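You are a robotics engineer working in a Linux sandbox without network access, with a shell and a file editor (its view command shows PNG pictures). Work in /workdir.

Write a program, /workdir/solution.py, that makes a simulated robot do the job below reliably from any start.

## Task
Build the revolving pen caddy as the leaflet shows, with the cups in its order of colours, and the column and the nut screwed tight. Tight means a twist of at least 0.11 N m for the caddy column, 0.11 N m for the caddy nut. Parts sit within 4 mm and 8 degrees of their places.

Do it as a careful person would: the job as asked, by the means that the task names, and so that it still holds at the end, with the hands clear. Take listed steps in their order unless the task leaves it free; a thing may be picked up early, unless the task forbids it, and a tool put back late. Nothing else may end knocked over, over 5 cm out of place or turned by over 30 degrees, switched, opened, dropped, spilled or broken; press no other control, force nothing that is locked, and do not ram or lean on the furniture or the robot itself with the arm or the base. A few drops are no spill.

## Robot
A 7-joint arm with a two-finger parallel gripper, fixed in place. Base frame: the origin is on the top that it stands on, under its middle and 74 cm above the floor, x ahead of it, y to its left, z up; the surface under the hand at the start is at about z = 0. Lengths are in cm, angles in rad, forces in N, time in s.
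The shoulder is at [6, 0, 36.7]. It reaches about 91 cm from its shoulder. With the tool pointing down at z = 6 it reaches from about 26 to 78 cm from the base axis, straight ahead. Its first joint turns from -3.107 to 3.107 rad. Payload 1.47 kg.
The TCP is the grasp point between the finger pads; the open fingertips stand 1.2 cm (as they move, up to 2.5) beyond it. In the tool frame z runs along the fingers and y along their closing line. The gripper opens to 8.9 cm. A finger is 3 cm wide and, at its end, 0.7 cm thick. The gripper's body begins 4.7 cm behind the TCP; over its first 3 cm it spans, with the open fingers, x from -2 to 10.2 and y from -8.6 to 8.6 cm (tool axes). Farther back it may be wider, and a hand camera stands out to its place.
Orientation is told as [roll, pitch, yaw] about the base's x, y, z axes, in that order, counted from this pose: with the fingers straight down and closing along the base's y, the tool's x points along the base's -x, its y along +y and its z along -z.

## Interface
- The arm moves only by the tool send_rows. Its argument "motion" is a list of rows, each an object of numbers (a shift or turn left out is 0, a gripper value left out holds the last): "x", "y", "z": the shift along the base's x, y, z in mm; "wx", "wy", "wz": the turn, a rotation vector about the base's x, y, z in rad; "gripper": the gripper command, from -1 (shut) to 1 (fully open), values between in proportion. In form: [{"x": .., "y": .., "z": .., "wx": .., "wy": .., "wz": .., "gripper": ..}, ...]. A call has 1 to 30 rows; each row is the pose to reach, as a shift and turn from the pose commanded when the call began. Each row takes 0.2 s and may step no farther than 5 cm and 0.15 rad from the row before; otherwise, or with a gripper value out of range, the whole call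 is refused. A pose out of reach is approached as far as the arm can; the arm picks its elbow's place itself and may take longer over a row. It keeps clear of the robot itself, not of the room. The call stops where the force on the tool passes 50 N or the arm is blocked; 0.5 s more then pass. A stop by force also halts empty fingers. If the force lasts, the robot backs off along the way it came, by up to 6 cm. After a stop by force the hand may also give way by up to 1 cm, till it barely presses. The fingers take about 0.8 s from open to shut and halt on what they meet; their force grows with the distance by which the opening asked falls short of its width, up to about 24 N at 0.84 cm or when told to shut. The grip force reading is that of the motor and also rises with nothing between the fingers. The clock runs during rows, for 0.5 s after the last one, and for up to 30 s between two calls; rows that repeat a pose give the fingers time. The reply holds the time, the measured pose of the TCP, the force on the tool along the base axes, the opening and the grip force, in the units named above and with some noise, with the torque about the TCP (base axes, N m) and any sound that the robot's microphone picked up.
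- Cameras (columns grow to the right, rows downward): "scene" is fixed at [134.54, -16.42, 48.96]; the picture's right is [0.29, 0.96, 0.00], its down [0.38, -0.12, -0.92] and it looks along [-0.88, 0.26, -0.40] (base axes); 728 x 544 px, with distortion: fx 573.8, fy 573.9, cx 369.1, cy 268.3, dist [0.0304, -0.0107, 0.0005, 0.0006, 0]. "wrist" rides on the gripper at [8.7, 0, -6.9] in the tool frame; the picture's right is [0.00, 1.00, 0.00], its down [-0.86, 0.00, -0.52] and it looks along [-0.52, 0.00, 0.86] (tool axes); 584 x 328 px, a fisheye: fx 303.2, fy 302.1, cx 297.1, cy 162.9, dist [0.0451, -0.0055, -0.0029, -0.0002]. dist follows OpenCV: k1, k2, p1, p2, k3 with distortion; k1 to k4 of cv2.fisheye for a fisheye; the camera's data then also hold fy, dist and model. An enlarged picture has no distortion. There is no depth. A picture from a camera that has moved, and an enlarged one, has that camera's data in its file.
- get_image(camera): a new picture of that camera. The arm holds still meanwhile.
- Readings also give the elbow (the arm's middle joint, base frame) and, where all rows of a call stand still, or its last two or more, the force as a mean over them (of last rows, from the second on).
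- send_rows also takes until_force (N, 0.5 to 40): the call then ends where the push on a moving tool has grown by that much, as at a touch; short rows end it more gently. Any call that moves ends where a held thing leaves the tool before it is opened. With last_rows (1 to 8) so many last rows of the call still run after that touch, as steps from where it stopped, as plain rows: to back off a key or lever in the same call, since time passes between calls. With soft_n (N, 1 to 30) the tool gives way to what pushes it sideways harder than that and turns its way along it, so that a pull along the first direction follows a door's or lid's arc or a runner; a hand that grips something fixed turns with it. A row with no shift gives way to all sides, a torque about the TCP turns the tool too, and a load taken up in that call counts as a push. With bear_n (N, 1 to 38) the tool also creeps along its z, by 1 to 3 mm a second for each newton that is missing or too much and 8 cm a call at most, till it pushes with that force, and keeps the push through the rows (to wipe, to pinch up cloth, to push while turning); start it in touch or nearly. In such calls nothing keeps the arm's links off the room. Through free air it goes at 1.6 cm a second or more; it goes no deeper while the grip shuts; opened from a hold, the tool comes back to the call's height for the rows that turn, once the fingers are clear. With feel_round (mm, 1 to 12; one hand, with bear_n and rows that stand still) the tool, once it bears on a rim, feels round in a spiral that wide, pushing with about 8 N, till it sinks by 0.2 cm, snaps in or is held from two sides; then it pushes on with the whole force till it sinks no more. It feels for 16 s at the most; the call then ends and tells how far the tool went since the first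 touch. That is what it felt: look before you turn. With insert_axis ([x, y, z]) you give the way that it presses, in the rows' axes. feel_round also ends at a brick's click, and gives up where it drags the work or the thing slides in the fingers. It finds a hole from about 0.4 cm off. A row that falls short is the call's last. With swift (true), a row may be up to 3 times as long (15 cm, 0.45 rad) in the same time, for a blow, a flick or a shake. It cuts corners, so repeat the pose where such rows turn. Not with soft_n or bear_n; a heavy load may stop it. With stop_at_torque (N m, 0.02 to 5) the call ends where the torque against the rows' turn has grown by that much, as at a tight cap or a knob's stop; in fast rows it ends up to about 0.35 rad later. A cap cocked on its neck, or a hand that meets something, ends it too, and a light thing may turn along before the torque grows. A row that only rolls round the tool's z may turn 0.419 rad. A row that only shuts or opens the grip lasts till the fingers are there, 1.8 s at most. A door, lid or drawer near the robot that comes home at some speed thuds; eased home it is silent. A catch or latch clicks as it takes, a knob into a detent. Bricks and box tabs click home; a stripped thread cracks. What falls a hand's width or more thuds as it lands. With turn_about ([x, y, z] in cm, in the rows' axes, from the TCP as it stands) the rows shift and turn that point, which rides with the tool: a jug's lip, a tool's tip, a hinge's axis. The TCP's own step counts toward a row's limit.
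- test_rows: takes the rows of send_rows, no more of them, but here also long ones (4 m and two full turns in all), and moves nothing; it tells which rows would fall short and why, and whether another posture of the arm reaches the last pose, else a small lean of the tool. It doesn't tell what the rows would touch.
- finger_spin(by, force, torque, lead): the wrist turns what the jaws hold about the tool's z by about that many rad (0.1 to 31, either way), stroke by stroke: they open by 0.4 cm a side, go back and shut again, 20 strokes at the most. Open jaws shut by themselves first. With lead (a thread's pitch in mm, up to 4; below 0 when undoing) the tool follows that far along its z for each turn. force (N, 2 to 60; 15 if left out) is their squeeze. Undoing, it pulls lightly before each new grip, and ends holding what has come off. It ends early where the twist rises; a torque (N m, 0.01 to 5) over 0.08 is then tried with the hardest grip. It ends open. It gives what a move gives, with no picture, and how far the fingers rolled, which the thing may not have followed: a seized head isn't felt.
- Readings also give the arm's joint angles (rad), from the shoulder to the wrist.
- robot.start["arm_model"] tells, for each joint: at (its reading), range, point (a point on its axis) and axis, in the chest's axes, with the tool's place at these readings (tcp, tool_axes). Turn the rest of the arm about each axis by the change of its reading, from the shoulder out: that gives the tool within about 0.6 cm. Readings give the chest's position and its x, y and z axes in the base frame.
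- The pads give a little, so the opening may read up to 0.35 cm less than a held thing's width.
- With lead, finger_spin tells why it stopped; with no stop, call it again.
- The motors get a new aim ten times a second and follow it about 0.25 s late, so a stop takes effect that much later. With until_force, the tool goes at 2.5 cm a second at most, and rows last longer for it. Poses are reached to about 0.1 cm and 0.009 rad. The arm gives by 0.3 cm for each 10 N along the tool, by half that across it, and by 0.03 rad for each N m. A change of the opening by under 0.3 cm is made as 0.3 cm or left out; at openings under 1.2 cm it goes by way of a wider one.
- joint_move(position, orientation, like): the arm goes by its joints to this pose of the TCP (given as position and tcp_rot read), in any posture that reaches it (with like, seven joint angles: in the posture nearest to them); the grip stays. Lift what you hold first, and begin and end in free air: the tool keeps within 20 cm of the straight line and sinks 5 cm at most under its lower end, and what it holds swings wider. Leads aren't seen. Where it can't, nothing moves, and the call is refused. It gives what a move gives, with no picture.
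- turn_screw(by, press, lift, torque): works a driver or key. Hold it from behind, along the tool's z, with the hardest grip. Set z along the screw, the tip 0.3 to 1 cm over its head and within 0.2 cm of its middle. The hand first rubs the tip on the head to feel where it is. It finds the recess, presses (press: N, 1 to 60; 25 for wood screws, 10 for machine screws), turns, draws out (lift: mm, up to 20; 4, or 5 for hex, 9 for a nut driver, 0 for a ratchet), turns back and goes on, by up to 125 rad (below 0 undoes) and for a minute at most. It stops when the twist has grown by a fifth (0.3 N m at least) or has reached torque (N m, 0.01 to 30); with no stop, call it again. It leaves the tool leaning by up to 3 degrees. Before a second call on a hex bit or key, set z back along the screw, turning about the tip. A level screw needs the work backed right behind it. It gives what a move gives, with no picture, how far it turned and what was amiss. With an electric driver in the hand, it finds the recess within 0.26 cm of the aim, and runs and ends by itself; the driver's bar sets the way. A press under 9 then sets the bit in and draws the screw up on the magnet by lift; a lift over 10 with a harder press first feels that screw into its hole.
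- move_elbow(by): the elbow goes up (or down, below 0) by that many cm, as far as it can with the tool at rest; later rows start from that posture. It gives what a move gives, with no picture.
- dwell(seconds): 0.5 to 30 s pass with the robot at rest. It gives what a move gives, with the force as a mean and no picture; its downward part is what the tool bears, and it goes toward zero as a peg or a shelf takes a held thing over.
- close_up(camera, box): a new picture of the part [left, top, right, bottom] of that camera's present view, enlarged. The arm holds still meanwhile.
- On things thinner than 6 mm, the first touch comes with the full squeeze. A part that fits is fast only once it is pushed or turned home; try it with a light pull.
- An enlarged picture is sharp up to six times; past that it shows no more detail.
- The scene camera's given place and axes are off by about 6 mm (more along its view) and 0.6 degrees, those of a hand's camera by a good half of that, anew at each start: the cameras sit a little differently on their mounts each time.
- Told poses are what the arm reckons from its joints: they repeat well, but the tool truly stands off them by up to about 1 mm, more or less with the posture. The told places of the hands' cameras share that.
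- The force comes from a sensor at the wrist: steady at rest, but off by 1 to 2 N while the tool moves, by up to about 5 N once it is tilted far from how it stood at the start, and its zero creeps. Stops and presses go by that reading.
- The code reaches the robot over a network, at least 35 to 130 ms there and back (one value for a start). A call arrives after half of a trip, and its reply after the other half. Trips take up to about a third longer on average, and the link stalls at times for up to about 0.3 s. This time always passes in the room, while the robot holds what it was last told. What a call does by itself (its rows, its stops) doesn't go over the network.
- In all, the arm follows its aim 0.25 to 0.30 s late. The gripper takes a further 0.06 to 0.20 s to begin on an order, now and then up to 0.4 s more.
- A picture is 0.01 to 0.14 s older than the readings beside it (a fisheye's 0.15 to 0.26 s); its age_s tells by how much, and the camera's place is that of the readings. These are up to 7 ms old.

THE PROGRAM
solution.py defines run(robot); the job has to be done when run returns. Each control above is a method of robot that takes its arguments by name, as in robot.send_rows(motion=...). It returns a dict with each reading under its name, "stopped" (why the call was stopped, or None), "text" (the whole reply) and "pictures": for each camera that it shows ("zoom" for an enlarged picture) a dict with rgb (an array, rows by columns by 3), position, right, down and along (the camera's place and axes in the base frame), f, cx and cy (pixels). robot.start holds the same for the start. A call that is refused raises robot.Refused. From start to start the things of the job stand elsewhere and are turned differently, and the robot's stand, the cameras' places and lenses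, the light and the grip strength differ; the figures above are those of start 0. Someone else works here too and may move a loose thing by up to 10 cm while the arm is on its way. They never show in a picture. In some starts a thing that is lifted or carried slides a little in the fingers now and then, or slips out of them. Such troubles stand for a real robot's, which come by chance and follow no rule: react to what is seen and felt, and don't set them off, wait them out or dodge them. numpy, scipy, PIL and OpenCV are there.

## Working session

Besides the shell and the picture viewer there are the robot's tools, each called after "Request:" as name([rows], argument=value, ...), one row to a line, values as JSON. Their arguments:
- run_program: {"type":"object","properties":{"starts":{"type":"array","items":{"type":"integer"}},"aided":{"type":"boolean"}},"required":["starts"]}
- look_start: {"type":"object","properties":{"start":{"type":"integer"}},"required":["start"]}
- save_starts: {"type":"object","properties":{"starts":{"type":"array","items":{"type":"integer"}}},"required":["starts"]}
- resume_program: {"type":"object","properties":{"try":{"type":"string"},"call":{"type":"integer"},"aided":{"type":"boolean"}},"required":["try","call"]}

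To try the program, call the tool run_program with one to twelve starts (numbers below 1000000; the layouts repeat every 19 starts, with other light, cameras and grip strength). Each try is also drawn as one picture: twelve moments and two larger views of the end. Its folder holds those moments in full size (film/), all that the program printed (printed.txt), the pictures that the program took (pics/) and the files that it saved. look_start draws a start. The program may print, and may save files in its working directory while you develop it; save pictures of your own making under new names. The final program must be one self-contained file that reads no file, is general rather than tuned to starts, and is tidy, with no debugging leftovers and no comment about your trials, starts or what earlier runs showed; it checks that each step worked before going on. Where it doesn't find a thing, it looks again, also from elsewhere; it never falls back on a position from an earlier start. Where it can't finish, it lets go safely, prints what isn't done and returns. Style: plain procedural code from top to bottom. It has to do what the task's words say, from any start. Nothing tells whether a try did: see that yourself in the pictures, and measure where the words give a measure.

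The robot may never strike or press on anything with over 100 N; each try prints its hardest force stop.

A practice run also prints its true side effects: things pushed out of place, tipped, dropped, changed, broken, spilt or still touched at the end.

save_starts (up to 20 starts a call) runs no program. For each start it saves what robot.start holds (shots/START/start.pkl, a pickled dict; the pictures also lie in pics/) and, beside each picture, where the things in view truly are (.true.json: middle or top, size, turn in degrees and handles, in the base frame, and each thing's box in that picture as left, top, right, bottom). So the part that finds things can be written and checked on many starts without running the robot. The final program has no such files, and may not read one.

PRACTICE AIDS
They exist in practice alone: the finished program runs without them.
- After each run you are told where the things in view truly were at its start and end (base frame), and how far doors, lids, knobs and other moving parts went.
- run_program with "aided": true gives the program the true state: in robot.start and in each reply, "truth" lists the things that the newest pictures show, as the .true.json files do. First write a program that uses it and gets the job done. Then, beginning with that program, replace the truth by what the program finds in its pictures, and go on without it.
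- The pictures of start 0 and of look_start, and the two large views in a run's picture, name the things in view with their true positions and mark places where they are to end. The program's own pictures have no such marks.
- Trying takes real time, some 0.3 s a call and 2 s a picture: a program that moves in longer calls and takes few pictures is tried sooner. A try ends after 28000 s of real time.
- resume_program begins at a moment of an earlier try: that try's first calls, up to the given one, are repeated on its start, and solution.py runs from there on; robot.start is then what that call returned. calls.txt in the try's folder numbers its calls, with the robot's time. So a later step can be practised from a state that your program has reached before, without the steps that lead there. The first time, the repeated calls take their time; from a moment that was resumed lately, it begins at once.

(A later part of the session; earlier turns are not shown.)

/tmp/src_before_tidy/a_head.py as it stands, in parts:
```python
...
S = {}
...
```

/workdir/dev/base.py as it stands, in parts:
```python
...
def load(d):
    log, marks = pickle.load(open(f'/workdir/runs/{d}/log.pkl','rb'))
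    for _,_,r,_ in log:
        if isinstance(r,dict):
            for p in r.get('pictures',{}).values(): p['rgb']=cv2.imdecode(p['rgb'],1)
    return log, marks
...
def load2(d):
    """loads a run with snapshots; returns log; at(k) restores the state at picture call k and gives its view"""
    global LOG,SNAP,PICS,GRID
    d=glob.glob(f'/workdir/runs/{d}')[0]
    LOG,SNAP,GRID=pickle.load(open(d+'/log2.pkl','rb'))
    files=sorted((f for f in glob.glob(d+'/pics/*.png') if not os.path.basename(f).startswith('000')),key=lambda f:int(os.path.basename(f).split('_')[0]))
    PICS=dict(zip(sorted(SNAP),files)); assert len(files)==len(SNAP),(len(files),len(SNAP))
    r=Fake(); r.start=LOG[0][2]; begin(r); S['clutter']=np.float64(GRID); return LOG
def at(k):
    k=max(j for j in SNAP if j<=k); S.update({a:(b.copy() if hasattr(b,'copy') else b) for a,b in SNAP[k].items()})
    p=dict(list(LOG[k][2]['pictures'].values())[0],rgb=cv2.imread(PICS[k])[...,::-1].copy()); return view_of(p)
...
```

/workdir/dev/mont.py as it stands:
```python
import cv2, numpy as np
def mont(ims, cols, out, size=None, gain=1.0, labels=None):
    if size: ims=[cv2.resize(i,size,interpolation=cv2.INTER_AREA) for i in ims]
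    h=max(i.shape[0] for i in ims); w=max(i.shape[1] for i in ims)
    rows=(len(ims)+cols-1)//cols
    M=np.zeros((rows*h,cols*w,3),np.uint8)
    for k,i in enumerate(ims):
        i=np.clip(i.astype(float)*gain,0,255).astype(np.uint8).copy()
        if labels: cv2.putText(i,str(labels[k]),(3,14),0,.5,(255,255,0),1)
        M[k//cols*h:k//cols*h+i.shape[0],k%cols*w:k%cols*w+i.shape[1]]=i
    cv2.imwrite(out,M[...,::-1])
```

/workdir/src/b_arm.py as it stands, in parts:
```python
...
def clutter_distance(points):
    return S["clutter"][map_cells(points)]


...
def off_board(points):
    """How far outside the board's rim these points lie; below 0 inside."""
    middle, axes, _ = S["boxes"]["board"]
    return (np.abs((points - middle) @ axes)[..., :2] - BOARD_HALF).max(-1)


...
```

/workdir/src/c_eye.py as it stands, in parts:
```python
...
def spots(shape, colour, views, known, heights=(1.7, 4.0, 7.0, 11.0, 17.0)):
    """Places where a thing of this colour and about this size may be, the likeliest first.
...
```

Request:
run_program(starts=[76,78,79,81,83,85,86,87,89,90], aided=false)

```text
start 76: the program ran to its end; ended at 1080 s after 568 calls; force stops 0; side effects: none; picture: runs/014_start76/film.png
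truly, at the start (base frame, cm): bearing ring middle [49.8, 1.1, 1.5], turned 2.0 degrees; large deck middle [26.5, 14.5, 2.5], turned 0.0 degrees; brass collar middle [25.8, 0.1, 1.4], turned -91.0 degrees; small deck middle [36.5, -1.5, 2.1], turned 0.0 degrees; red pen cup middle [70.6, 17.0, 4.9], turned -125.0 degrees; yellow pen cup middle [52.9, -5.8, 4.9], turned -32.0 degrees; green pen cup middle [82.7, -3.7, 4.9], turned 72.0 degrees; blue pen cup middle [79.0, 20.5, 4.9], turned 0.0 degrees; orange pen cup middle [79.8, 4.4, 4.9], turned -138.0 degrees; clip pot middle [62.5, 14.3, 2.4], turned 128.0 degrees; clip pot middle [40.5, 10.0, 2.4], turned -87.0 degrees; clip pot middle [64.2, -9.6, 1.9], turned 150.0 degrees; clip pot middle [65.3, 2.5, 2.4], turned 139.0 degrees; caddy column middle [70.0, 3.5, 6.8], turned 0.0 degrees; caddy nut middle [57.8, 3.5, 2.4], turned -131.0 degrees
truly, at the end (base frame, cm): large deck middle [50.1, 13.5, 5.3], turned 36.0 degrees; small deck middle [50.0, 13.5, 16.7], turned 57.0 degrees; red pen cup middle [43.8, 15.5, 8.3], turned -178.0 degrees; yellow pen cup middle [46.2, 8.1, 8.3], turned 22.0 degrees; green pen cup middle [54.0, 8.2, 8.3], turned -100.0 degrees; blue pen cup middle [56.3, 15.5, 8.3], turned 132.0 degrees; orange pen cup middle [50.0, 20.1, 8.3], turned 142.0 degrees; clip pot middle [70.2, 14.9, 2.4], turned 128.0 degrees; clip pot middle [43.3, -4.8, 2.4], turned -127.0 degrees; clip pot middle [53.8, -4.7, 2.4], turned 176.0 degrees; clip pot middle [62.9, -1.8, 2.4], turned 138.0 degrees; caddy column middle [50.0, 13.5, 13.5], turned 25.0 degrees; caddy nut middle [57.5, 3.7, 2.4], turned 140.0 degrees; caddy foot middle [50.0, 13.5, 5.0], turned 0.0 degrees; caddy kit board middle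 [50.0, 8.5, 1.5], turned 0.0 degrees; leaflet middle [74.1, 45.1, 13.3], turned -12.0 degrees
Trying again: the collar is not in the fingers
Trying again: no part that leads on to the nut can be gripped
Trying again: no part that leads on to the nut can be gripped
Trying again: no part that leads on to the nut can be gripped
Trying again: no part that leads on to the nut can be gripped
Trying again: no part that leads on to the nut can be gripped
Trying again: no part that leads on to the nut can be gripped
Trying again: no part that leads on to the nut can be gripped
RuntimeError('dev limit')
done 11 calls 569 cpu 219

start 78: the program ran to its end; ended at 608 s after 359 calls; force stops 0; side effects: none; picture: runs/014_start78/film.png
truly, at the start (base frame, cm): bearing ring middle [38.7, -14.5, 1.5], turned 98.0 degrees; large deck middle [25.5, -13.5, 2.5], turned 90.0 degrees; brass collar middle [48.8, -23.9, 1.0], turned -86.0 degrees; small deck middle [41.5, -3.5, 2.1], turned 90.0 degrees; red pen cup middle [43.9, 39.3, 4.9], turned -63.0 degrees; yellow pen cup middle [17.3, 31.4, 4.9], turned 16.0 degrees; green pen cup middle [27.8, 39.3, 4.9], turned 169.0 degrees; blue pen cup middle [19.5, 39.0, 4.9], turned 90.0 degrees; orange pen cup middle [26.8, 30.9, 4.9], turned -173.0 degrees; clip pot middle [38.7, 23.7, 2.4], turned -121.0 degrees; clip pot middle [49.5, 21.7, 1.9], turned -95.0 degrees; clip pot middle [29.9, 22.2, 2.4], turned 108.0 degrees; clip pot middle [42.8, 32.6, 2.4], turned 150.0 degrees; caddy column middle [36.5, 30.0, 6.8], turned 90.0 degrees; caddy nut middle [21.9, 23.9, 2.4], turned 124.0 degrees; caddy kit board middle [31.5, 10.0, 1.5], turned 90.0 degrees
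truly, at the end (base frame, cm): large deck middle [26.5, 10.0, 5.3], turned 119.0 degrees; brass collar middle [26.6, 10.0, 7.4], turned 110.0 degrees; small deck middle [41.5, -3.5, 2.1], turned 90.0 degrees; red pen cup middle [43.9, 39.3, 4.9], turned -63.0 degrees; yellow pen cup middle [17.3, 31.4, 4.9], turned 16.0 degrees; green pen cup middle [27.8, 39.3, 4.9], turned 169.0 degrees; blue pen cup middle [36.4, -16.9, 4.9], turned -13.0 degrees; orange pen cup middle [26.8, 30.9, 4.9], turned -173.0 degrees; clip pot middle [38.7, 23.7, 2.4], turned -121.0 degrees; clip pot middle [49.5, 21.7, 1.9], turned -95.0 degrees; clip pot middle [29.9, 22.2, 2.4], turned 108.0 degrees; clip pot middle [42.8, 32.6, 2.4], turned 150.0 degrees; caddy column middle [36.5, 30.0, 6.8], turned 89.0 degrees; caddy nut middle [21.6, 23.8, 2.4], turned -162.0 degrees; caddy kit board middle [31.5, 10.0, 1.5], turned 90.0 degrees; caddy foot middle [26.5, 10.0, 5.0], turned 90.0 degrees
Trying again: the fingers missed the column
Trying again: the column is not where it was
Trying again: the column is not where it was
Trying again: the column is not where it was
Trying again: the column is not where it was
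Trying again: the column is not where it was
Trying again: the column is not where it was
Trying again: something is in the way of the blue cup
RuntimeError('dev limit')
done 4 calls 360 cpu 121

start 79: the program ran to its end; ended at 1315 s after 661 calls; force stops 0; side effects: none; picture: runs/014_start79/film.png
truly, at the start (base frame, cm): bearing ring middle [33.3, -0.2, 1.5], turned -105.0 degrees; large deck middle [35.5, -13.5, 2.5], turned 90.0 degrees; brass collar middle [55.7, -12.5, 1.4], turned 139.0 degrees; small deck middle [51.5, -3.5, 2.1], turned 90.0 degrees; red pen cup middle [40.0, 22.1, 4.9], turned 13.0 degrees; yellow pen cup middle [52.6, 6.5, 4.9], turned 102.0 degrees; green pen cup middle [46.5, 50.3, 2.4], turned 173.0 degrees; blue pen cup middle [29.5, 39.0, 4.9], turned 90.0 degrees; orange pen cup middle [48.8, 13.9, 4.9], turned 34.0 degrees; clip pot middle [46.3, 22.3, 2.4], turned 0.0 degrees; clip pot middle [56.9, 16.4, 2.4], turned -87.0 degrees; clip pot middle [38.5, 34.6, 2.4], turned 50.0 degrees; clip pot middle [39.2, 0.5, 2.4], turned -91.0 degrees; caddy column middle [46.5, 30.0, 6.8], turned 90.0 degrees; caddy nut middle [33.1, 25.3, 2.4], turned 65.0 degrees; caddy foot middle [36.5, 10.0, 5.0], turned 90.0 degrees
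truly, at the end (base frame, cm): large deck middle [36.6, 10.0, 5.3], turned 111.0 degrees; brass collar middle [36.6, 10.0, 7.4], turned 175.0 degrees; small deck middle [36.6, 10.0, 16.7], turned 145.0 degrees; red pen cup middle [30.1, 11.7, 8.3], turned 81.0 degrees; yellow pen cup middle [32.9, 4.5, 8.3], turned 43.0 degrees; green pen cup middle [40.7, 4.8, 8.3], turned -28.0 degrees; blue pen cup middle [42.8, 12.3, 8.3], turned 78.0 degrees; orange pen cup middle [36.2, 16.6, 8.3], turned 44.0 degrees; clip pot middle [38.7, 13.1, 17.6], turned 52.0 degrees; clip pot middle [39.6, 7.9, 17.6], turned 177.0 degrees; clip pot middle [34.5, 7.0, 17.6], turned 104.0 degrees; clip pot middle [33.5, 12.1, 17.6], turned 12.0 degrees; caddy column middle [36.5, 10.0, 13.5], turned 72.0 degrees; caddy nut middle [36.5, 10.0, 19.8], turned 83.0 degrees; caddy foot middle [36.5, 10.0, 5.0], turned 90.0 degrees; caddy kit board middle [41.5, 10.0, 1.5], turned 90.0 degrees
The caddy is built.
done 16 calls 662 cpu 109

start 81: the program ran to its end; ended at 1172 s after 586 calls; force stops 0; side effects: none; picture: runs/014_start81/film.png
truly, at the start (base frame, cm): bearing ring middle [51.6, 24.7, 1.2], turned 40.0 degrees; large deck middle [34.6, 8.5, 2.5], turned 135.0 degrees; brass collar middle [23.5, 16.3, 1.4], turned 7.0 degrees; small deck middle [38.9, 26.9, 2.1], turned 135.0 degrees; red pen cup middle [16.9, 43.1, 4.9], turned 66.0 degrees; yellow pen cup middle [6.5, 43.8, 4.9], turned 14.0 degrees; green pen cup middle [1.3, 50.6, 4.9], turned 2.0 degrees; blue pen cup middle [-6.7, 41.4, 4.9], turned 135.0 degrees; orange pen cup middle [8.7, 31.2, 4.9], turned -64.0 degrees; clip pot middle [13.9, 60.3, 2.4], turned -41.0 degrees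; clip pot middle [34.2, 43.0, 1.9], turned 69.0 degrees; clip pot middle [33.1, 34.1, 2.4], turned 35.0 degrees; clip pot middle [24.7, 38.3, 2.4], turned 134.0 degrees; caddy column middle [11.6, 47.0, 6.8], turned 135.0 degrees; caddy nut middle [16.3, 52.8, 2.4], turned -161.0 degrees; leaflet middle [-31.3, 52.4, 13.3], turned 120.0 degrees
truly, at the end (base frame, cm): large deck middle [20.9, 29.4, 5.3], turned 150.0 degrees; brass collar middle [20.9, 29.4, 7.4], turned 30.0 degrees; small deck middle [20.9, 29.3, 16.7], turned -164.0 degrees; red pen cup middle [16.4, 34.3, 8.3], turned 142.0 degrees; yellow pen cup middle [14.9, 26.7, 8.3], turned -78.0 degrees; green pen cup middle [21.5, 22.9, 8.3], turned -5.0 degrees; blue pen cup middle [27.4, 28.0, 8.3], turned 62.0 degrees; orange pen cup middle [24.3, 35.1, 8.3], turned -111.0 degrees; clip pot middle [24.5, 30.4, 17.6], turned -103.0 degrees; clip pot middle [19.9, 33.0, 17.6], turned -1.0 degrees; clip pot middle [21.9, 25.8, 17.6], turned 109.0 degrees; clip pot middle [17.3, 28.3, 17.6], turned -143.0 degrees; caddy column middle [20.9, 29.4, 13.5], turned -122.0 degrees; caddy nut middle [20.9, 29.4, 19.8], turned -25.0 degrees; caddy foot middle [20.9, 29.4, 5.0], turned 138.0 degrees; caddy kit board middle [22.3, 29.4, 1.5], turned 135.0 degrees
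Trying again: the fingers missed the orange cup
The caddy is built.
done 16 calls 587 cpu 103

start 83: the program ran to its end; ended at 1443 s after 697 calls; force stops 0; side effects: none; picture: runs/014_start83/film.png
truly, at the start (base frame, cm): bearing ring middle [43.9, 7.2, 1.5], turned 179.0 degrees; large deck middle [25.5, -13.5, 2.5], turned 90.0 degrees; brass collar middle [30.4, 0.5, 1.4], turned 117.0 degrees; small deck middle [41.5, -3.5, 2.1], turned 90.0 degrees; red pen cup middle [40.3, 18.0, 4.9], turned 30.0 degrees; yellow pen cup middle [24.1, 31.7, 4.9], turned 104.0 degrees; green pen cup middle [40.7, 41.5, 4.9], turned -10.0 degrees; blue pen cup middle [19.5, 39.0, 4.9], turned 90.0 degrees; orange pen cup middle [21.9, 20.7, 4.9], turned 159.0 degrees; clip pot middle [44.5, -27.3, 1.6], turned -2.0 degrees; clip pot middle [39.9, 35.4, 2.4], turned 76.0 degrees; clip pot middle [31.7, 22.0, 2.4], turned -44.0 degrees; clip pot middle [40.8, 24.7, 2.4], turned -94.0 degrees; caddy column middle [36.5, 30.0, 6.8], turned 90.0 degrees; caddy nut middle [35.2, 35.1, 2.4], turned 111.0 degrees; caddy kit board middle [31.5, 10.0, 1.5], turned 90.0 degrees
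truly, at the end (base frame, cm): large deck middle [26.5, 10.0, 5.3], turned -171.0 degrees; brass collar middle [26.6, 10.0, 7.4], turned 117.0 degrees; small deck middle [26.5, 10.0, 16.7], turned 157.0 degrees; red pen cup middle [23.6, 4.1, 8.3], turned 94.0 degrees; yellow pen cup middle [31.2, 5.3, 8.3], turned 6.0 degrees; green pen cup middle [32.4, 13.1, 8.3], turned -110.0 degrees; blue pen cup middle [25.4, 16.5, 8.3], turned 61.0 degrees; orange pen cup middle [20.0, 11.0, 8.3], turned 133.0 degrees; clip pot middle [23.1, 11.4, 17.6], turned -148.0 degrees; clip pot middle [30.0, 8.5, 17.6], turned 114.0 degrees; clip pot middle [25.1, 6.6, 17.6], turned -12.0 degrees; clip pot middle [28.0, 13.4, 17.6], turned -162.0 degrees; caddy column middle [26.5, 10.0, 13.5], turned 72.0 degrees; caddy nut middle [26.5, 10.0, 19.8], turned -130.0 degrees; caddy foot middle [26.5, 10.0, 5.0], turned 90.0 degrees; caddy kit board middle [31.5, 10.0, 1.5], turned 90.0 degrees
Trying again: the fingers missed the nut
Trying again: the fingers missed the nut
Trying again: the fingers missed the nut
The caddy is built.
done 16 calls 698 cpu 193

start 85: the program ran to its end; ended at 1222 s after 609 calls; force stops 0; side effects: none; picture: runs/014_start85/film.png
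truly, at the start (base frame, cm): bearing ring middle [55.5, -49.9, 1.5], turned 135.0 degrees; large deck middle [41.7, -62.2, 2.5], turned 135.0 degrees; brass collar middle [66.3, -53.7, 1.0], turned -155.0 degrees; small deck middle [46.0, -43.8, 2.1], turned 135.0 degrees; red pen cup middle [24.0, -19.2, 4.9], turned 136.0 degrees; yellow pen cup middle [34.9, -37.7, 4.9], turned 116.0 degrees; green pen cup middle [8.3, -16.9, 4.9], turned -107.0 degrees; blue pen cup middle [0.4, -29.3, 4.9], turned 135.0 degrees; orange pen cup middle [17.3, -34.5, 4.9], turned 40.0 degrees; clip pot middle [43.7, -28.3, 1.6], turned 140.0 degrees; clip pot middle [10.9, -26.9, 2.4], turned 54.0 degrees; clip pot middle [32.7, -51.3, 2.4], turned -145.0 degrees; clip pot middle [24.3, -8.8, 1.6], turned 139.0 degrees; caddy column middle [18.7, -23.7, 6.8], turned 135.0 degrees; caddy nut middle [-3.1, -22.6, 1.5], turned 138.0 degrees; caddy kit board middle [29.3, -41.4, 1.5], turned 135.0 degrees
truly, at the end (base frame, cm): large deck middle [25.5, -44.9, 5.3], turned 19.0 degrees; brass collar middle [25.5, -44.9, 7.4], turned -55.0 degrees; small deck middle [25.5, -44.9, 16.7], turned 157.0 degrees; red pen cup middle [32.1, -44.7, 8.3], turned 69.0 degrees; yellow pen cup middle [27.4, -38.5, 8.3], turned 163.0 degrees; green pen cup middle [20.1, -41.1, 8.3], turned 101.0 degrees; blue pen cup middle [20.3, -48.9, 8.3], turned -159.0 degrees; orange pen cup middle [27.6, -51.2, 8.3], turned 48.0 degrees; clip pot middle [22.0, -43.4, 17.6], turned 95.0 degrees; clip pot middle [28.9, -46.3, 17.6], turned 13.0 degrees; clip pot middle [24.0, -48.3, 17.6], turned -80.0 degrees; clip pot middle [27.0, -41.5, 17.6], turned -74.0 degrees; caddy column middle [25.5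, -44.8, 13.5], turned 124.0 degrees; caddy nut middle [25.5, -44.8, 19.8], turned 161.0 degrees; caddy foot middle [25.5, -44.8, 5.0], turned 133.0 degrees; caddy kit board middle [29.3, -41.4, 1.5], turned 135.0 degrees
The caddy is built.
done 16 calls 610 cpu 93

start 86: the program ran to its end; ended at 1407 s after 697 calls; force stops 0; side effects: none; picture: runs/014_start86/film.png
truly, at the start (base frame, cm): bearing ring middle [52.8, 23.2, 1.5], turned -144.0 degrees; large deck middle [73.5, 5.5, 2.5], turned -180.0 degrees; brass collar middle [84.8, 22.1, 1.1], turned 77.0 degrees; small deck middle [63.5, 21.5, 2.1], turned -180.0 degrees; red pen cup middle [21.0, 8.0, 4.9], turned -180.0 degrees; yellow pen cup middle [28.1, 0.4, 4.9], turned -65.0 degrees; green pen cup middle [36.0, 18.3, 4.9], turned -37.0 degrees; blue pen cup middle [21.0, -0.5, 4.9], turned 180.0 degrees; orange pen cup middle [23.3, 27.2, 4.9], turned 159.0 degrees; clip pot middle [39.0, 10.5, 2.4], turned -157.0 degrees; clip pot middle [43.2, 19.5, 2.4], turned -93.0 degrees; clip pot middle [31.5, 31.0, 1.6], turned -4.0 degrees; clip pot middle [35.2, 1.6, 2.4], turned -173.0 degrees; caddy column middle [30.0, 16.5, 6.8], turned -180.0 degrees; caddy nut middle [12.5, 23.1, 1.5], turned 172.0 degrees
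truly, at the end (base frame, cm): large deck middle [50.0, 6.5, 5.3], turned 171.0 degrees; brass collar middle [50.0, 6.5, 7.4], turned 70.0 degrees; small deck middle [50.0, 6.4, 16.7], turned 140.0 degrees; red pen cup middle [44.2, 9.5, 8.3], turned -90.0 degrees; yellow pen cup middle [45.3, 1.7, 8.3], turned 171.0 degrees; green pen cup middle [53.0, 0.5, 8.3], turned -97.0 degrees; blue pen cup middle [56.6, 7.5, 8.3], turned 121.0 degrees; orange pen cup middle [51.1, 13.1, 8.3], turned 120.0 degrees; clip pot middle [47.2, 8.8, 17.6], turned -99.0 degrees; clip pot middle [52.9, 4.0, 17.6], turned -123.0 degrees; clip pot middle [52.4, 9.4, 17.6], turned -84.0 degrees; clip pot middle [47.7, 3.7, 17.6], turned -86.0 degrees; caddy column middle [50.0, 6.5, 13.5], turned 150.0 degrees; caddy nut middle [50.0, 6.5, 19.8], turned 158.0 degrees; caddy kit board middle [50.0, 11.5, 1.5], turned 180.0 degrees; leaflet middle [23.2, -23.4, 13.3], turned -179.0 degrees
Trying again: the yellow cup is not in the fingers
Trying again: something is in the way of the nut
Trying again: the nut is not in the fingers
The caddy is built.
done 16 calls 698 cpu 154

start 87: the program ran to its end; ended at 1377 s after 670 calls; force stops 0; side effects: none; picture: runs/014_start87/film.png
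truly, at the start (base frame, cm): bearing ring middle [55.8, 15.9, 1.5], turned -145.0 degrees; large deck middle [34.6, 8.5, 2.5], turned 135.0 degrees; brass collar middle [47.7, 14.7, 1.4], turned -125.0 degrees; small deck middle [38.9, 26.9, 2.1], turned 135.0 degrees; red pen cup middle [4.1, 40.4, 4.9], turned -64.0 degrees; yellow pen cup middle [-0.9, 32.9, 4.9], turned -148.0 degrees; green pen cup middle [26.0, 48.1, 4.9], turned -87.0 degrees; blue pen cup middle [-6.7, 41.4, 4.9], turned 135.0 degrees; orange pen cup middle [3.4, 57.3, 4.9], turned 27.0 degrees; clip pot middle [43.7, 19.0, 2.4], turned 37.0 degrees; clip pot middle [16.0, 60.5, 2.0], turned -50.0 degrees; clip pot middle [11.2, 36.0, 2.4], turned -100.0 degrees; clip pot middle [5.3, 64.7, 1.6], turned 47.0 degrees; caddy column middle [11.6, 47.0, 6.8], turned 135.0 degrees; caddy nut middle [16.5, 43.6, 2.4], turned -31.0 degrees; yellow school t-shirt middle [23.1, -16.6, 3.2], its own corners (two of the hem, then the upper outer ends) [[18.1, -23.7, 0.2], [22.2, -16.9, 0.1], [33.5, -20.2, 0.1], [13.8, -15.4, 0.1]], the middle of its top edge [31.4, -12.2, 0.2], 20% lying open
truly, at the end (base frame, cm): large deck middle [21.7, 28.6, 5.3], turned 152.0 degrees; brass collar middle [21.7, 28.6, 7.4], turned -86.0 degrees; small deck middle [21.7, 28.6, 16.7], turned -166.0 degrees; red pen cup middle [17.1, 33.3, 8.3], turned -123.0 degrees; yellow pen cup middle [15.7, 25.6, 8.3], turned -112.0 degrees; green pen cup middle [22.6, 22.0, 8.3], turned -148.0 degrees; blue pen cup middle [28.3, 27.4, 8.3], turned 84.0 degrees; orange pen cup middle [24.9, 34.4, 8.3], turned 0.0 degrees; clip pot middle [20.9, 32.2, 17.6], turned 102.0 degrees; clip pot middle [22.5, 25.0, 17.6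], turned -23.0 degrees; clip pot middle [25.3, 29.5, 17.6], turned -45.0 degrees; clip pot middle [18.1, 27.7, 17.6], turned 150.0 degrees; caddy column middle [21.7, 28.6, 13.5], turned 116.0 degrees; caddy nut middle [21.7, 28.6, 19.8], turned -41.0 degrees; caddy foot middle [21.7, 28.6, 5.0], turned 135.0 degrees; caddy kit board middle [22.3, 29.4, 1.5], turned 135.0 degrees
Trying again: the fingers missed the nut
Trying again: the fingers missed the nut
Trying again: the fingers missed the blue cup
The caddy is built.
done 16 calls 671 cpu 181

start 89: the program ran to its end; ended at 1406 s after 678 calls; force stops 0; side effects: none; picture: runs/014_start89/film.png
truly, at the start (base frame, cm): bearing ring middle [44.0, -14.5, 1.5], turned 90.0 degrees; large deck middle [25.5, -13.5, 2.5], turned 90.0 degrees; brass collar middle [43.7, -22.1, 1.4], turned 130.0 degrees; small deck middle [41.5, -3.5, 2.1], turned 90.0 degrees; red pen cup middle [27.3, 50.6, 2.4], turned 177.0 degrees; yellow pen cup middle [22.1, 30.1, 4.9], turned 111.0 degrees; green pen cup middle [35.8, 41.9, 4.9], turned -177.0 degrees; blue pen cup middle [19.5, 39.0, 4.9], turned 90.0 degrees; orange pen cup middle [43.2, 28.1, 4.9], turned 48.0 degrees; clip pot middle [26.2, 19.0, 2.4], turned 91.0 degrees; clip pot middle [49.8, 12.9, 1.9], turned 107.0 degrees; clip pot middle [36.2, 21.6, 2.4], turned -24.0 degrees; clip pot middle [51.0, 42.7, 1.6], turned -95.0 degrees; caddy column middle [36.5, 30.0, 6.8], turned 90.0 degrees; caddy nut middle [39.1, 14.9, 2.4], turned 96.0 degrees; caddy kit board middle [31.5, 10.0, 1.5], turned 90.0 degrees
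truly, at the end (base frame, cm): large deck middle [26.6, 10.0, 5.3], turned -175.0 degrees; brass collar middle [26.6, 10.0, 7.4], turned 155.0 degrees; small deck middle [26.6, 10.0, 16.7], turned 154.0 degrees; red pen cup middle [23.2, 4.4, 8.3], turned -80.0 degrees; yellow pen cup middle [30.9, 5.0, 8.3], turned -6.0 degrees; green pen cup middle [32.7, 12.6, 8.3], turned 114.0 degrees; blue pen cup middle [25.9, 16.6, 8.3], turned 59.0 degrees; orange pen cup middle [20.1, 11.5, 8.3], turned 35.0 degrees; clip pot middle [29.9, 8.5, 17.6], turned -1.0 degrees; clip pot middle [24.9, 6.7, 17.6], turned -23.0 degrees; clip pot middle [28.2, 13.4, 17.6], turned 3.0 degrees; clip pot middle [23.2, 11.7, 17.6], turned -46.0 degrees; caddy column middle [26.5, 10.0, 13.5], turned 68.0 degrees; caddy nut middle [26.5, 10.0, 19.8], turned 5.0 degrees; caddy foot middle [26.5, 10.0, 5.0], turned 90.0 degrees; caddy kit board middle [31.5, 10.0, 1.5], turned 90.0 degrees
The caddy is built.
done 16 calls 679 cpu 157

start 90: the program ran to its end; ended at 1060 s after 534 calls; force stops 0; side effects: none; picture: runs/014_start90/film.png
truly, at the start (base frame, cm): bearing ring middle [62.8, -52.2, 1.5], turned 140.0 degrees; large deck middle [41.7, -62.2, 2.5], turned 135.0 degrees; brass collar middle [52.1, -51.1, 1.4], turned -121.0 degrees; small deck middle [46.0, -43.8, 2.1], turned 135.0 degrees; red pen cup middle [29.4, -22.0, 4.9], turned -137.0 degrees; yellow pen cup middle [13.0, -31.2, 4.9], turned -121.0 degrees; green pen cup middle [33.0, -36.6, 4.9], turned -28.0 degrees; blue pen cup middle [0.4, -29.3, 4.9], turned 135.0 degrees; orange pen cup middle [22.5, -32.1, 4.9], turned 157.0 degrees; clip pot middle [40.0, -34.3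, 2.4], turned 135.0 degrees; clip pot middle [37.0, -23.2, 1.9], turned 97.0 degrees; clip pot middle [19.5, -17.8, 2.4], turned -166.0 degrees; clip pot middle [8.1, -37.7, 2.4], turned 30.0 degrees; caddy column middle [18.7, -23.7, 6.8], turned 135.0 degrees; caddy nut middle [13.9, -22.8, 2.4], turned -132.0 degrees
truly, at the end (base frame, cm): large deck middle [25.8, -44.9, 5.3], turned 21.0 degrees; brass collar middle [25.8, -44.9, 7.4], turned -143.0 degrees; small deck middle [25.8, -44.9, 16.7], turned 165.0 degrees; red pen cup middle [32.4, -44.5, 8.3], turned 124.0 degrees; yellow pen cup middle [27.4, -38.5, 8.3], turned -161.0 degrees; green pen cup middle [20.3, -41.4, 8.3], turned 31.0 degrees; blue pen cup middle [20.6, -49.1, 8.3], turned 158.0 degrees; orange pen cup middle [28.1, -51.0, 8.3], turned 105.0 degrees; clip pot middle [29.4, -45.8, 17.6], turned 39.0 degrees; clip pot middle [26.8, -41.3, 17.6], turned -15.0 degrees; clip pot middle [24.8, -48.4, 17.6], turned 172.0 degrees; clip pot middle [22.3, -44.0, 17.6], turned 122.0 degrees; caddy column middle [25.8, -44.9, 13.5], turned 140.0 degrees; caddy nut middle [25.8, -44.9, 19.8], turned 151.0 degrees; caddy kit board middle [29.4, -41.4, 1.5], turned 135.0 degrees
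The caddy is built.
done 16 calls 535 cpu 85
```

```bash
cd /workdir; grep -h PROBE runs/014_*/events.txt | cut -c6-; for s in 78 81 83 86 87; do echo == $s; grep -B3 "TROUBLE" runs/014_start$s/events.txt | grep -v "^--" | grep -E "between|TROUBLE|STOP|measure " | cut -c1-150 | head -14; done
```

```text
PROBE column 1 17 17 19 18 | -1 -21 -19 -17 -17 -14 -14 -11
PROBE column 0 18 19 18 18 | -1 -18 -20 -16 -18 -15 -13 -13
PROBE nut 0 14 15 19 17 | 0 -14 -13 -11 -10 -10 -9 -9
PROBE column -1 17 18 20 18 | -1 -20 -16 -15 -13 -13 -13 -10
PROBE nut 0 14 18 19 20 | 1 -16 -11 -10 -11 -10 -9 -10
PROBE column -1 19 14 20 19 | 0 -19 -17 -17 -14 -14 -13 -10
PROBE nut 0 18 15 18 18 | -1 -14 -13 -13 -10 -9 -10 -9
PROBE column -1 29 26 24 24 | 1 -13 -12 -11 -16 -18 -18 -18
PROBE nut 0 20 18 18 17 | 2 -16 -15 -13 -13 -12 -11 -10
PROBE column 0 19 18 17 19 | 0 -20 -18 -16 -18 -13 -13 -19
PROBE nut 0 15 19 20 16 | 0 -14 -13 -12 -10 -9 -9 -9
PROBE column 1 18 20 21 21 | 1 -20 -19 -17 -16 -15 -14 -11
PROBE nut -1 16 17 19 17 | -1 -13 -11 -12 -11 -9 -10 -6
PROBE column 1 20 20 23 22 | -1 -20 -19 -19 -20 -18 -17 -14
PROBE nut 1 14 16 17 18 | 0 -13 -14 -13 -9 -11 -11 -11
PROBE column 0 24 24 21 20 | 0 -18 -15 -12 -12 -17 -21 -20
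PROBE nut -1 18 16 17 16 | 0 -17 -16 -16 -14 -16 -11 -13
== 78
 122 measure column p[ 4.79 40.7   2.56] t5 moved [0.48 0.6  1.25]
 126 is_between_fingers True 0.40 122 [-0.1  -0.04  0.02]
 130 TROUBLE the fingers missed the column
 160 TROUBLE the column is not where it was
 190 TROUBLE the column is not where it was
 220 TROUBLE the column is not where it was
 250 TROUBLE the column is not where it was
 282 TROUBLE the column is not where it was
 312 TROUBLE the column is not where it was
 333 measure column p[ 3.43 42.17 -0.23] t5 moved [-0.95  0.41 -1.55]
 333 TROUBLE there is no way to grip the column
 337 measure blue cup p[19.56 39.04  0.88] t0 moved [-0.23 -0.21 -0.01]
 341 is_between_fingers True 0.90 119 [ 0.01 -0.01 -0.05]
 348 TROUBLE something is in the way of the blue cup
== 81
  59 measure orange cup p[ 8.72 31.32  0.9 ] t0 moved [-0.17 -0.11 -0.01]
  63 is_between_fingers False 0.06 119 [-0.01  0.09 -0.01]
  65 TROUBLE the fingers missed the orange cup
== 83
 348 measure nut p[35.03 37.06  2.35] t90 moved [-0.38  0.07 -0.02]
 353 TROUBLE the fingers missed the nut
 373 measure nut p[35.04 37.04  2.32] t90 moved [ 0.01 -0.02 -0.03]
 377 TROUBLE the fingers missed the nut
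 398 measure nut p[35.03 37.08  2.24] t90 moved [-0.02  0.04 -0.11]
 403 TROUBLE the fingers missed the nut
== 86
 280 is_between_fingers True 0.89 119 [ 0.04 -0.04  0.02]
 283 STOP send_rows stopped in row 6: the held thing left the tool; the commanded pose is now the measured one
 283 TROUBLE the yellow cup is not in the fingers
 395 is_between_fingers True 0.83 74 [-0.11 -0.17  0.  ]
 400 STOP send_rows stopped in row 15: the held thing left the tool; the commanded pose is now the measured one
 400 TROUBLE something is in the way of the nut
 458 is_between_fingers True 0.82 74 [-0.02  0.15  0.  ]
 461 STOP send_rows stopped in row 5: the held thing left the tool; the commanded pose is now the measured one
 461 TROUBLE the nut is not in the fingers
== 87
 186 measure nut p[18.47 43.77  2.34] t90 moved [ 0.01 -0.01 -0.02]
 190 TROUBLE the fingers missed the nut
 210 measure nut p[18.46 43.75  2.33] t90 moved [-0.01 -0.    0.  ]
 215 TROUBLE the fingers missed the nut
 257 measure blue cup p[-6.68 41.47  0.91] t0 moved [-0.19 -0.02  0.01]
 261 is_between_fingers False 0.16 118 [0.38 0.14 0.03]
 263 TROUBLE the fingers missed the blue cup
```

```bash
cd /workdir && sed -n '/^ 11[0-9]/,/^ 19[0-9]/p' runs/014_start78/events.txt | cut -c1-170 | head -30; cat dev/show.py; python dev/show.py 014_78:122 014_78:122r 014_78:126 014_81:63 014_81:63r 014_87:261
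```

```text
 111 measure_held [0.52 0.04 2.55] [ 0.13  0.   -0.99] 0.85
 111 refit_caddy True [26.54 10.07  0.9 ] [0.5] 0.69 704
 113 lower collar 0.03 True
 118 refit_caddy True [26.59 10.1   0.9 ] [0.5] 0.86 82
 118 is_seated collar True 0.89 83 [ 0.   -0.    0.01]
 122 measure column p[ 4.79 40.7   2.56] t5 moved [0.48 0.6  1.25]
 126 is_between_fingers True 0.40 122 [-0.1  -0.04  0.02]
 130 TROUBLE the fingers missed the column
 143 refit_caddy True [26.57 10.18  0.9 ] [0.5] 0.79 174
 143 survey 12 missing []
 146 refit_caddy True [26.56 10.12  0.9 ] [0.5] 0.82 83
 160 inspect column p[ 5.64 40.8   5.5 ] t10 -> None
 160 TROUBLE the column is not where it was
 173 refit_caddy True [26.55 10.17  0.9 ] [0.51] 0.77 176
 173 survey 12 missing []
 176 refit_caddy True [26.56 10.1   0.9 ] [0.5] 0.81 83
 190 inspect column p[ 4.18 43.3   9.15] t100 -> None
# show.py run:call ... draws the state over the pictures
exec(open('dev/base.py').read())
ims=[];L=[];cur=None
for a in sys.argv[1:]:
    d,k=a.split(':'); raw=k.endswith('r'); k=int(k.rstrip('r'))
    if d!=cur: load2(d.replace('_','_start')); cur=d
    v=at(k); P=S['parts']+S['built']+([in_room(S['held'])] if S['held'] else [])
    im=np.clip(v['rgb']*1.3,0,255).astype(np.uint8)
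    if not raw:
        for p in P: im=draw(dict(v,rgb=im),[p],1,others=cylinders_of(without(p,P),True))
    ims.append(cv2.resize(im,(480,480*im.shape[0]//im.shape[1]),interpolation=cv2.INTER_AREA)); L.append(a)
mont(ims,3,'dev/a.png',labels=L)
```

View /workdir/dev/a.png

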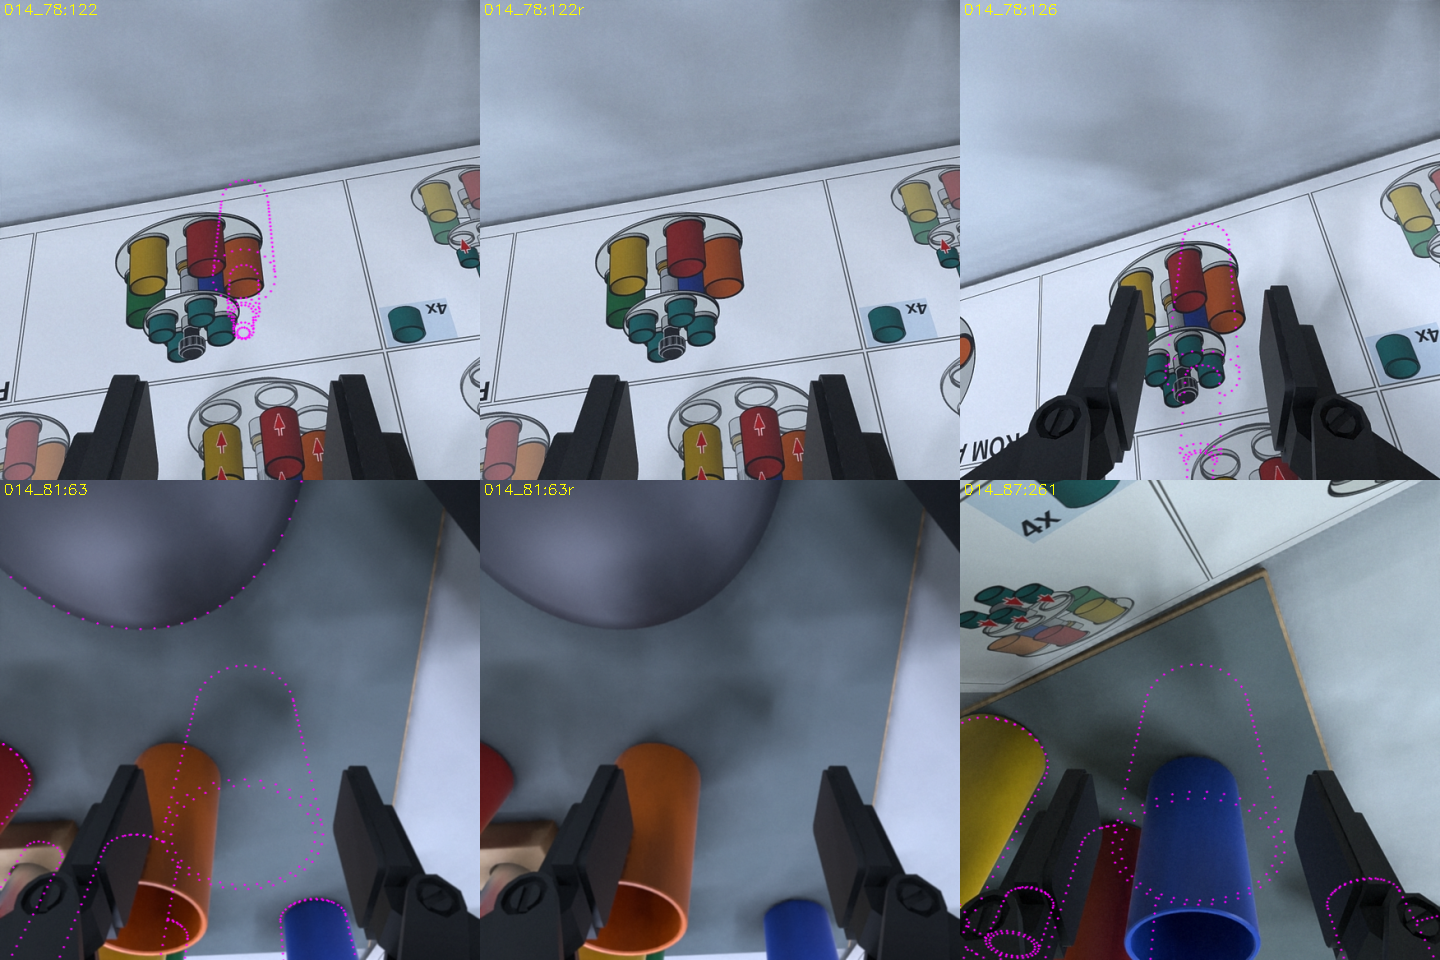

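```bash
cd /workdir && head -22 runs/014_start78/events.txt | cut -c1-150; cat > dev/t50.py <<'E'
exec(open('dev/base.py').read())
for run in sys.argv[1:]:
    log=load2(run)
    ks=[k for k in sorted(SNAP) if log[k][0]=='get_image'][:7]
    V=[at(k) for k in ks]
    kk=[k for k in sorted(SNAP) if SNAP[k]['parts']][0]; at(kk)
    known=[p for p in S['parts'] if p['shape'] in('cup','ring','pot','large deck','small deck','collar','nut')]+S['built']
    m,u,_=S['boxes']['board']
    print(run,'block',(S['boxes']['block'][0]-m)@u if 'block' in S['boxes'] else None,'clutter cells',(S['clutter']<0).sum())
    for p in spots('block','wood',V,known)[:4]: print('   ',(p-m)@u,'off %.1f clutter %.1f'%(off_board(p),clutter_distance(p)))
mont([v['rgb'] for v in V],3,'dev/a.png',size=(480,270),gain=1.2)
E
python dev/t50.py 014_start78
```

```text
  44 inspect pot p[49.26 21.61  0.36] t15 -> pot p[48.94 21.75  0.47] t22
  51 inspect collar p[ 48.9  -24.03   0.01] t0 -> collar p[ 48.66 -23.81   0.51] t23
  51 survey 15 missing []
  55 measure ring p[ 38.82 -14.45   0.89] t0 moved [-0.02  0.07 -0.02]
  59 is_between_fingers True 0.90 105 [-0.02  0.02 -0.  ]
  61 grip ring step 1 w 4.08 tilt 7.91 held [1.05 0.   2.5 ] [-0.14 -0.   -0.99]
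  67 measure_held [ 0.99 -0.01  2.53] [-0.13 -0.   -0.99] 0.80
  67 refit_caddy True [26.59 10.08  0.9 ] [] 0.73 146
  69 lower ring -0.02 True
  74 refit_caddy True [26.61 10.08  0.9 ] [] 0.85 79
  74 is_seated ring True 0.88 79 [-0.01 -0.01 -0.08]
  77 measure large deck p[ 25.58 -13.46   0.9 ] t0 moved [-0.03 -0.    0.01]
  81 is_between_fingers True 0.70 584 [0.03 0.01 0.03]
  83 grip large deck step 2 w 3.12 tilt 8.08 held [-0.01  0.    4.2 ] [-0.14 -0.   -0.99]
  89 measure_held [ 0.05 -0.05  4.16] [-0.14 -0.   -0.99] 0.56
  89 refit_caddy True [26.61 10.08  0.9 ] [] 0.00 0
  91 lower large deck 0.05 True
  96 refit_caddy True [26.6  10.07  0.9 ] [0.5] 0.68 825
  96 is_seated large deck True 0.69 824 [-0.01  0.01 -0.02]
 100 measure collar p[ 48.67 -23.82   0.54] t24 moved [ 0.02 -0.02  0.02]
 104 is_between_fingers True 0.92 97 [-0. -0. -0.]
 106 grip collar step 3 w 2.76 tilt 16.33 held [0.59 0.   2.59] [ 0.14  0.   -0.99]
014_start78 block [30.09 26.67 -0.02] clutter cells 22131
    [19.2 -4.3  1.7] off -12.0 clutter 24.5
    [22.7 -3.3 17. ] off -11.1 clutter 27.6
    [-25.3  40.2   1.7] off 23.9 clutter 3.6
    [29.7 26.2  7. ] off 9.9 clutter 2.6
```

View /workdir/dev/a.png

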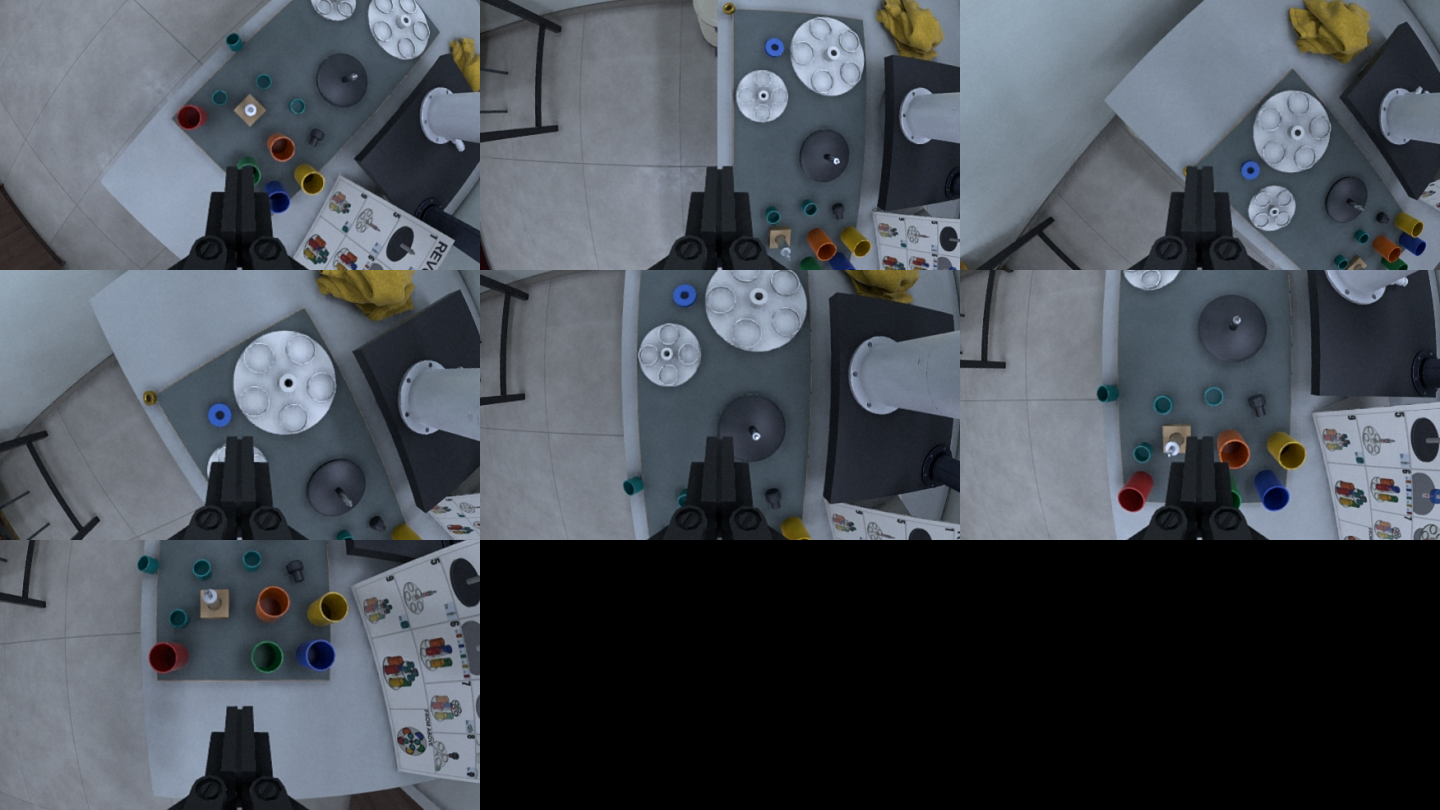

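```bash
cd /workdir && grep -E "nut|TROUBLE|survey" runs/014_start76/events.txt | cut -c1-150 | head -24; python - <<'E'
import pickle,numpy as np
np.set_printoptions(precision=2,suppress=True,linewidth=170)
for run,a,b in (('83',348,353),('87',186,190)):
    LOG,SNAP,G=pickle.load(open(f'runs/014_start{run}/log2.pkl','rb'))
    for k in range(a,b+1):
        n,kw,r,_=LOG[k]
        if 'position' in r: print(run,k,n,len(kw.get('motion',[])),{x:round(v,1) for x,v in kw.get('motion',[{}])[-1].items() if abs(v)>.05},r['position'],r['tcp_rot'],r['contact_force'],r['grip_width'],(r['stopped'] or '')[:70])
E
```

```text
  43 survey 15 missing []
 119 TROUBLE the collar is not in the fingers
 132 survey 13 missing []
 209 inspect nut p[56.67  2.03  2.25] t93 -> nut p[56.3   2.25  2.38] t89
 209 TROUBLE there is no way to grip the nut
 232 TROUBLE there is no way to grip the nut
 255 TROUBLE there is no way to grip the nut
 278 TROUBLE there is no way to grip the nut
 302 TROUBLE there is no way to grip the nut
 351 TROUBLE there is no way to grip the nut
 371 TROUBLE there is no way to grip the nut
 391 TROUBLE there is no way to grip the nut
 411 TROUBLE there is no way to grip the nut
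 432 TROUBLE there is no way to grip the nut
 452 TROUBLE there is no way to grip the nut
 472 TROUBLE there is no way to grip the nut
 472 TROUBLE no part that leads on to the nut can be gripped
 485 survey 5 missing []
 488 TROUBLE there is no way to grip the nut
 488 TROUBLE no part that leads on to the nut can be gripped
 501 survey 5 missing []
 504 TROUBLE there is no way to grip the nut
 504 TROUBLE no part that leads on to the nut can be gripped
 517 survey 5 missing []
83 349 send_rows 1 {} [33.22, 34.92, 12.66] [0.173, -0.002, -1.747] [-1.0, -0.9, -1.0] 4.47 
83 350 send_rows 1 {'x': -3.3, 'y': -2.3} [32.93, 34.68, 12.64] [0.171, -0.01, -1.736] [-1.1, -0.9, -1.0] 4.47 
83 351 send_rows 17 {'x': 13.4, 'y': -2.2, 'z': -83.7} [34.15, 34.51, 4.72] [0.164, -0.007, -1.737] [-1.8, -0.6, -0.1] 4.47 stopped in row 17: the force on the tool changed by as much as was ask
83 352 send_rows 1 {} [34.15, 34.51, 4.73] [0.162, -0.007, -1.737] [-1.4, -0.7, -0.7] 4.53 
83 353 send_rows 3 {'x': -12.6, 'y': 1.8, 'z': 79.3} [32.91, 34.63, 12.68] [0.166, -0.002, -1.736] [-0.8, -0.7, -1.4] 4.47 
87 187 send_rows 1 {'x': 0.4, 'y': -0.7, 'z': -0.4} [16.29, 41.91, 12.62] [0.115, -0.005, 0.282] [-0.2, -0.1, 0.7] 4.55 
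87 188 send_rows 17 {'x': -3.7, 'y': 9.0, 'z': -83.8} [15.84, 42.72, 4.89] [0.108, -0.007, 0.283] [0.3, -0.7, 1.6] 4.55 stopped in row 17: the force on the tool changed by as much as was ask
87 189 send_rows 1 {} [15.84, 42.73, 4.89] [0.107, -0.007, 0.283] [0.2, -0.6, 1.6] 4.55 
87 190 send_rows 3 {'x': 3.4, 'y': -8.2, 'z': 78.0} [16.18, 41.86, 12.63] [0.107, -0.009, 0.283] [0.1, 0.1, 0.4] 4.55 
```

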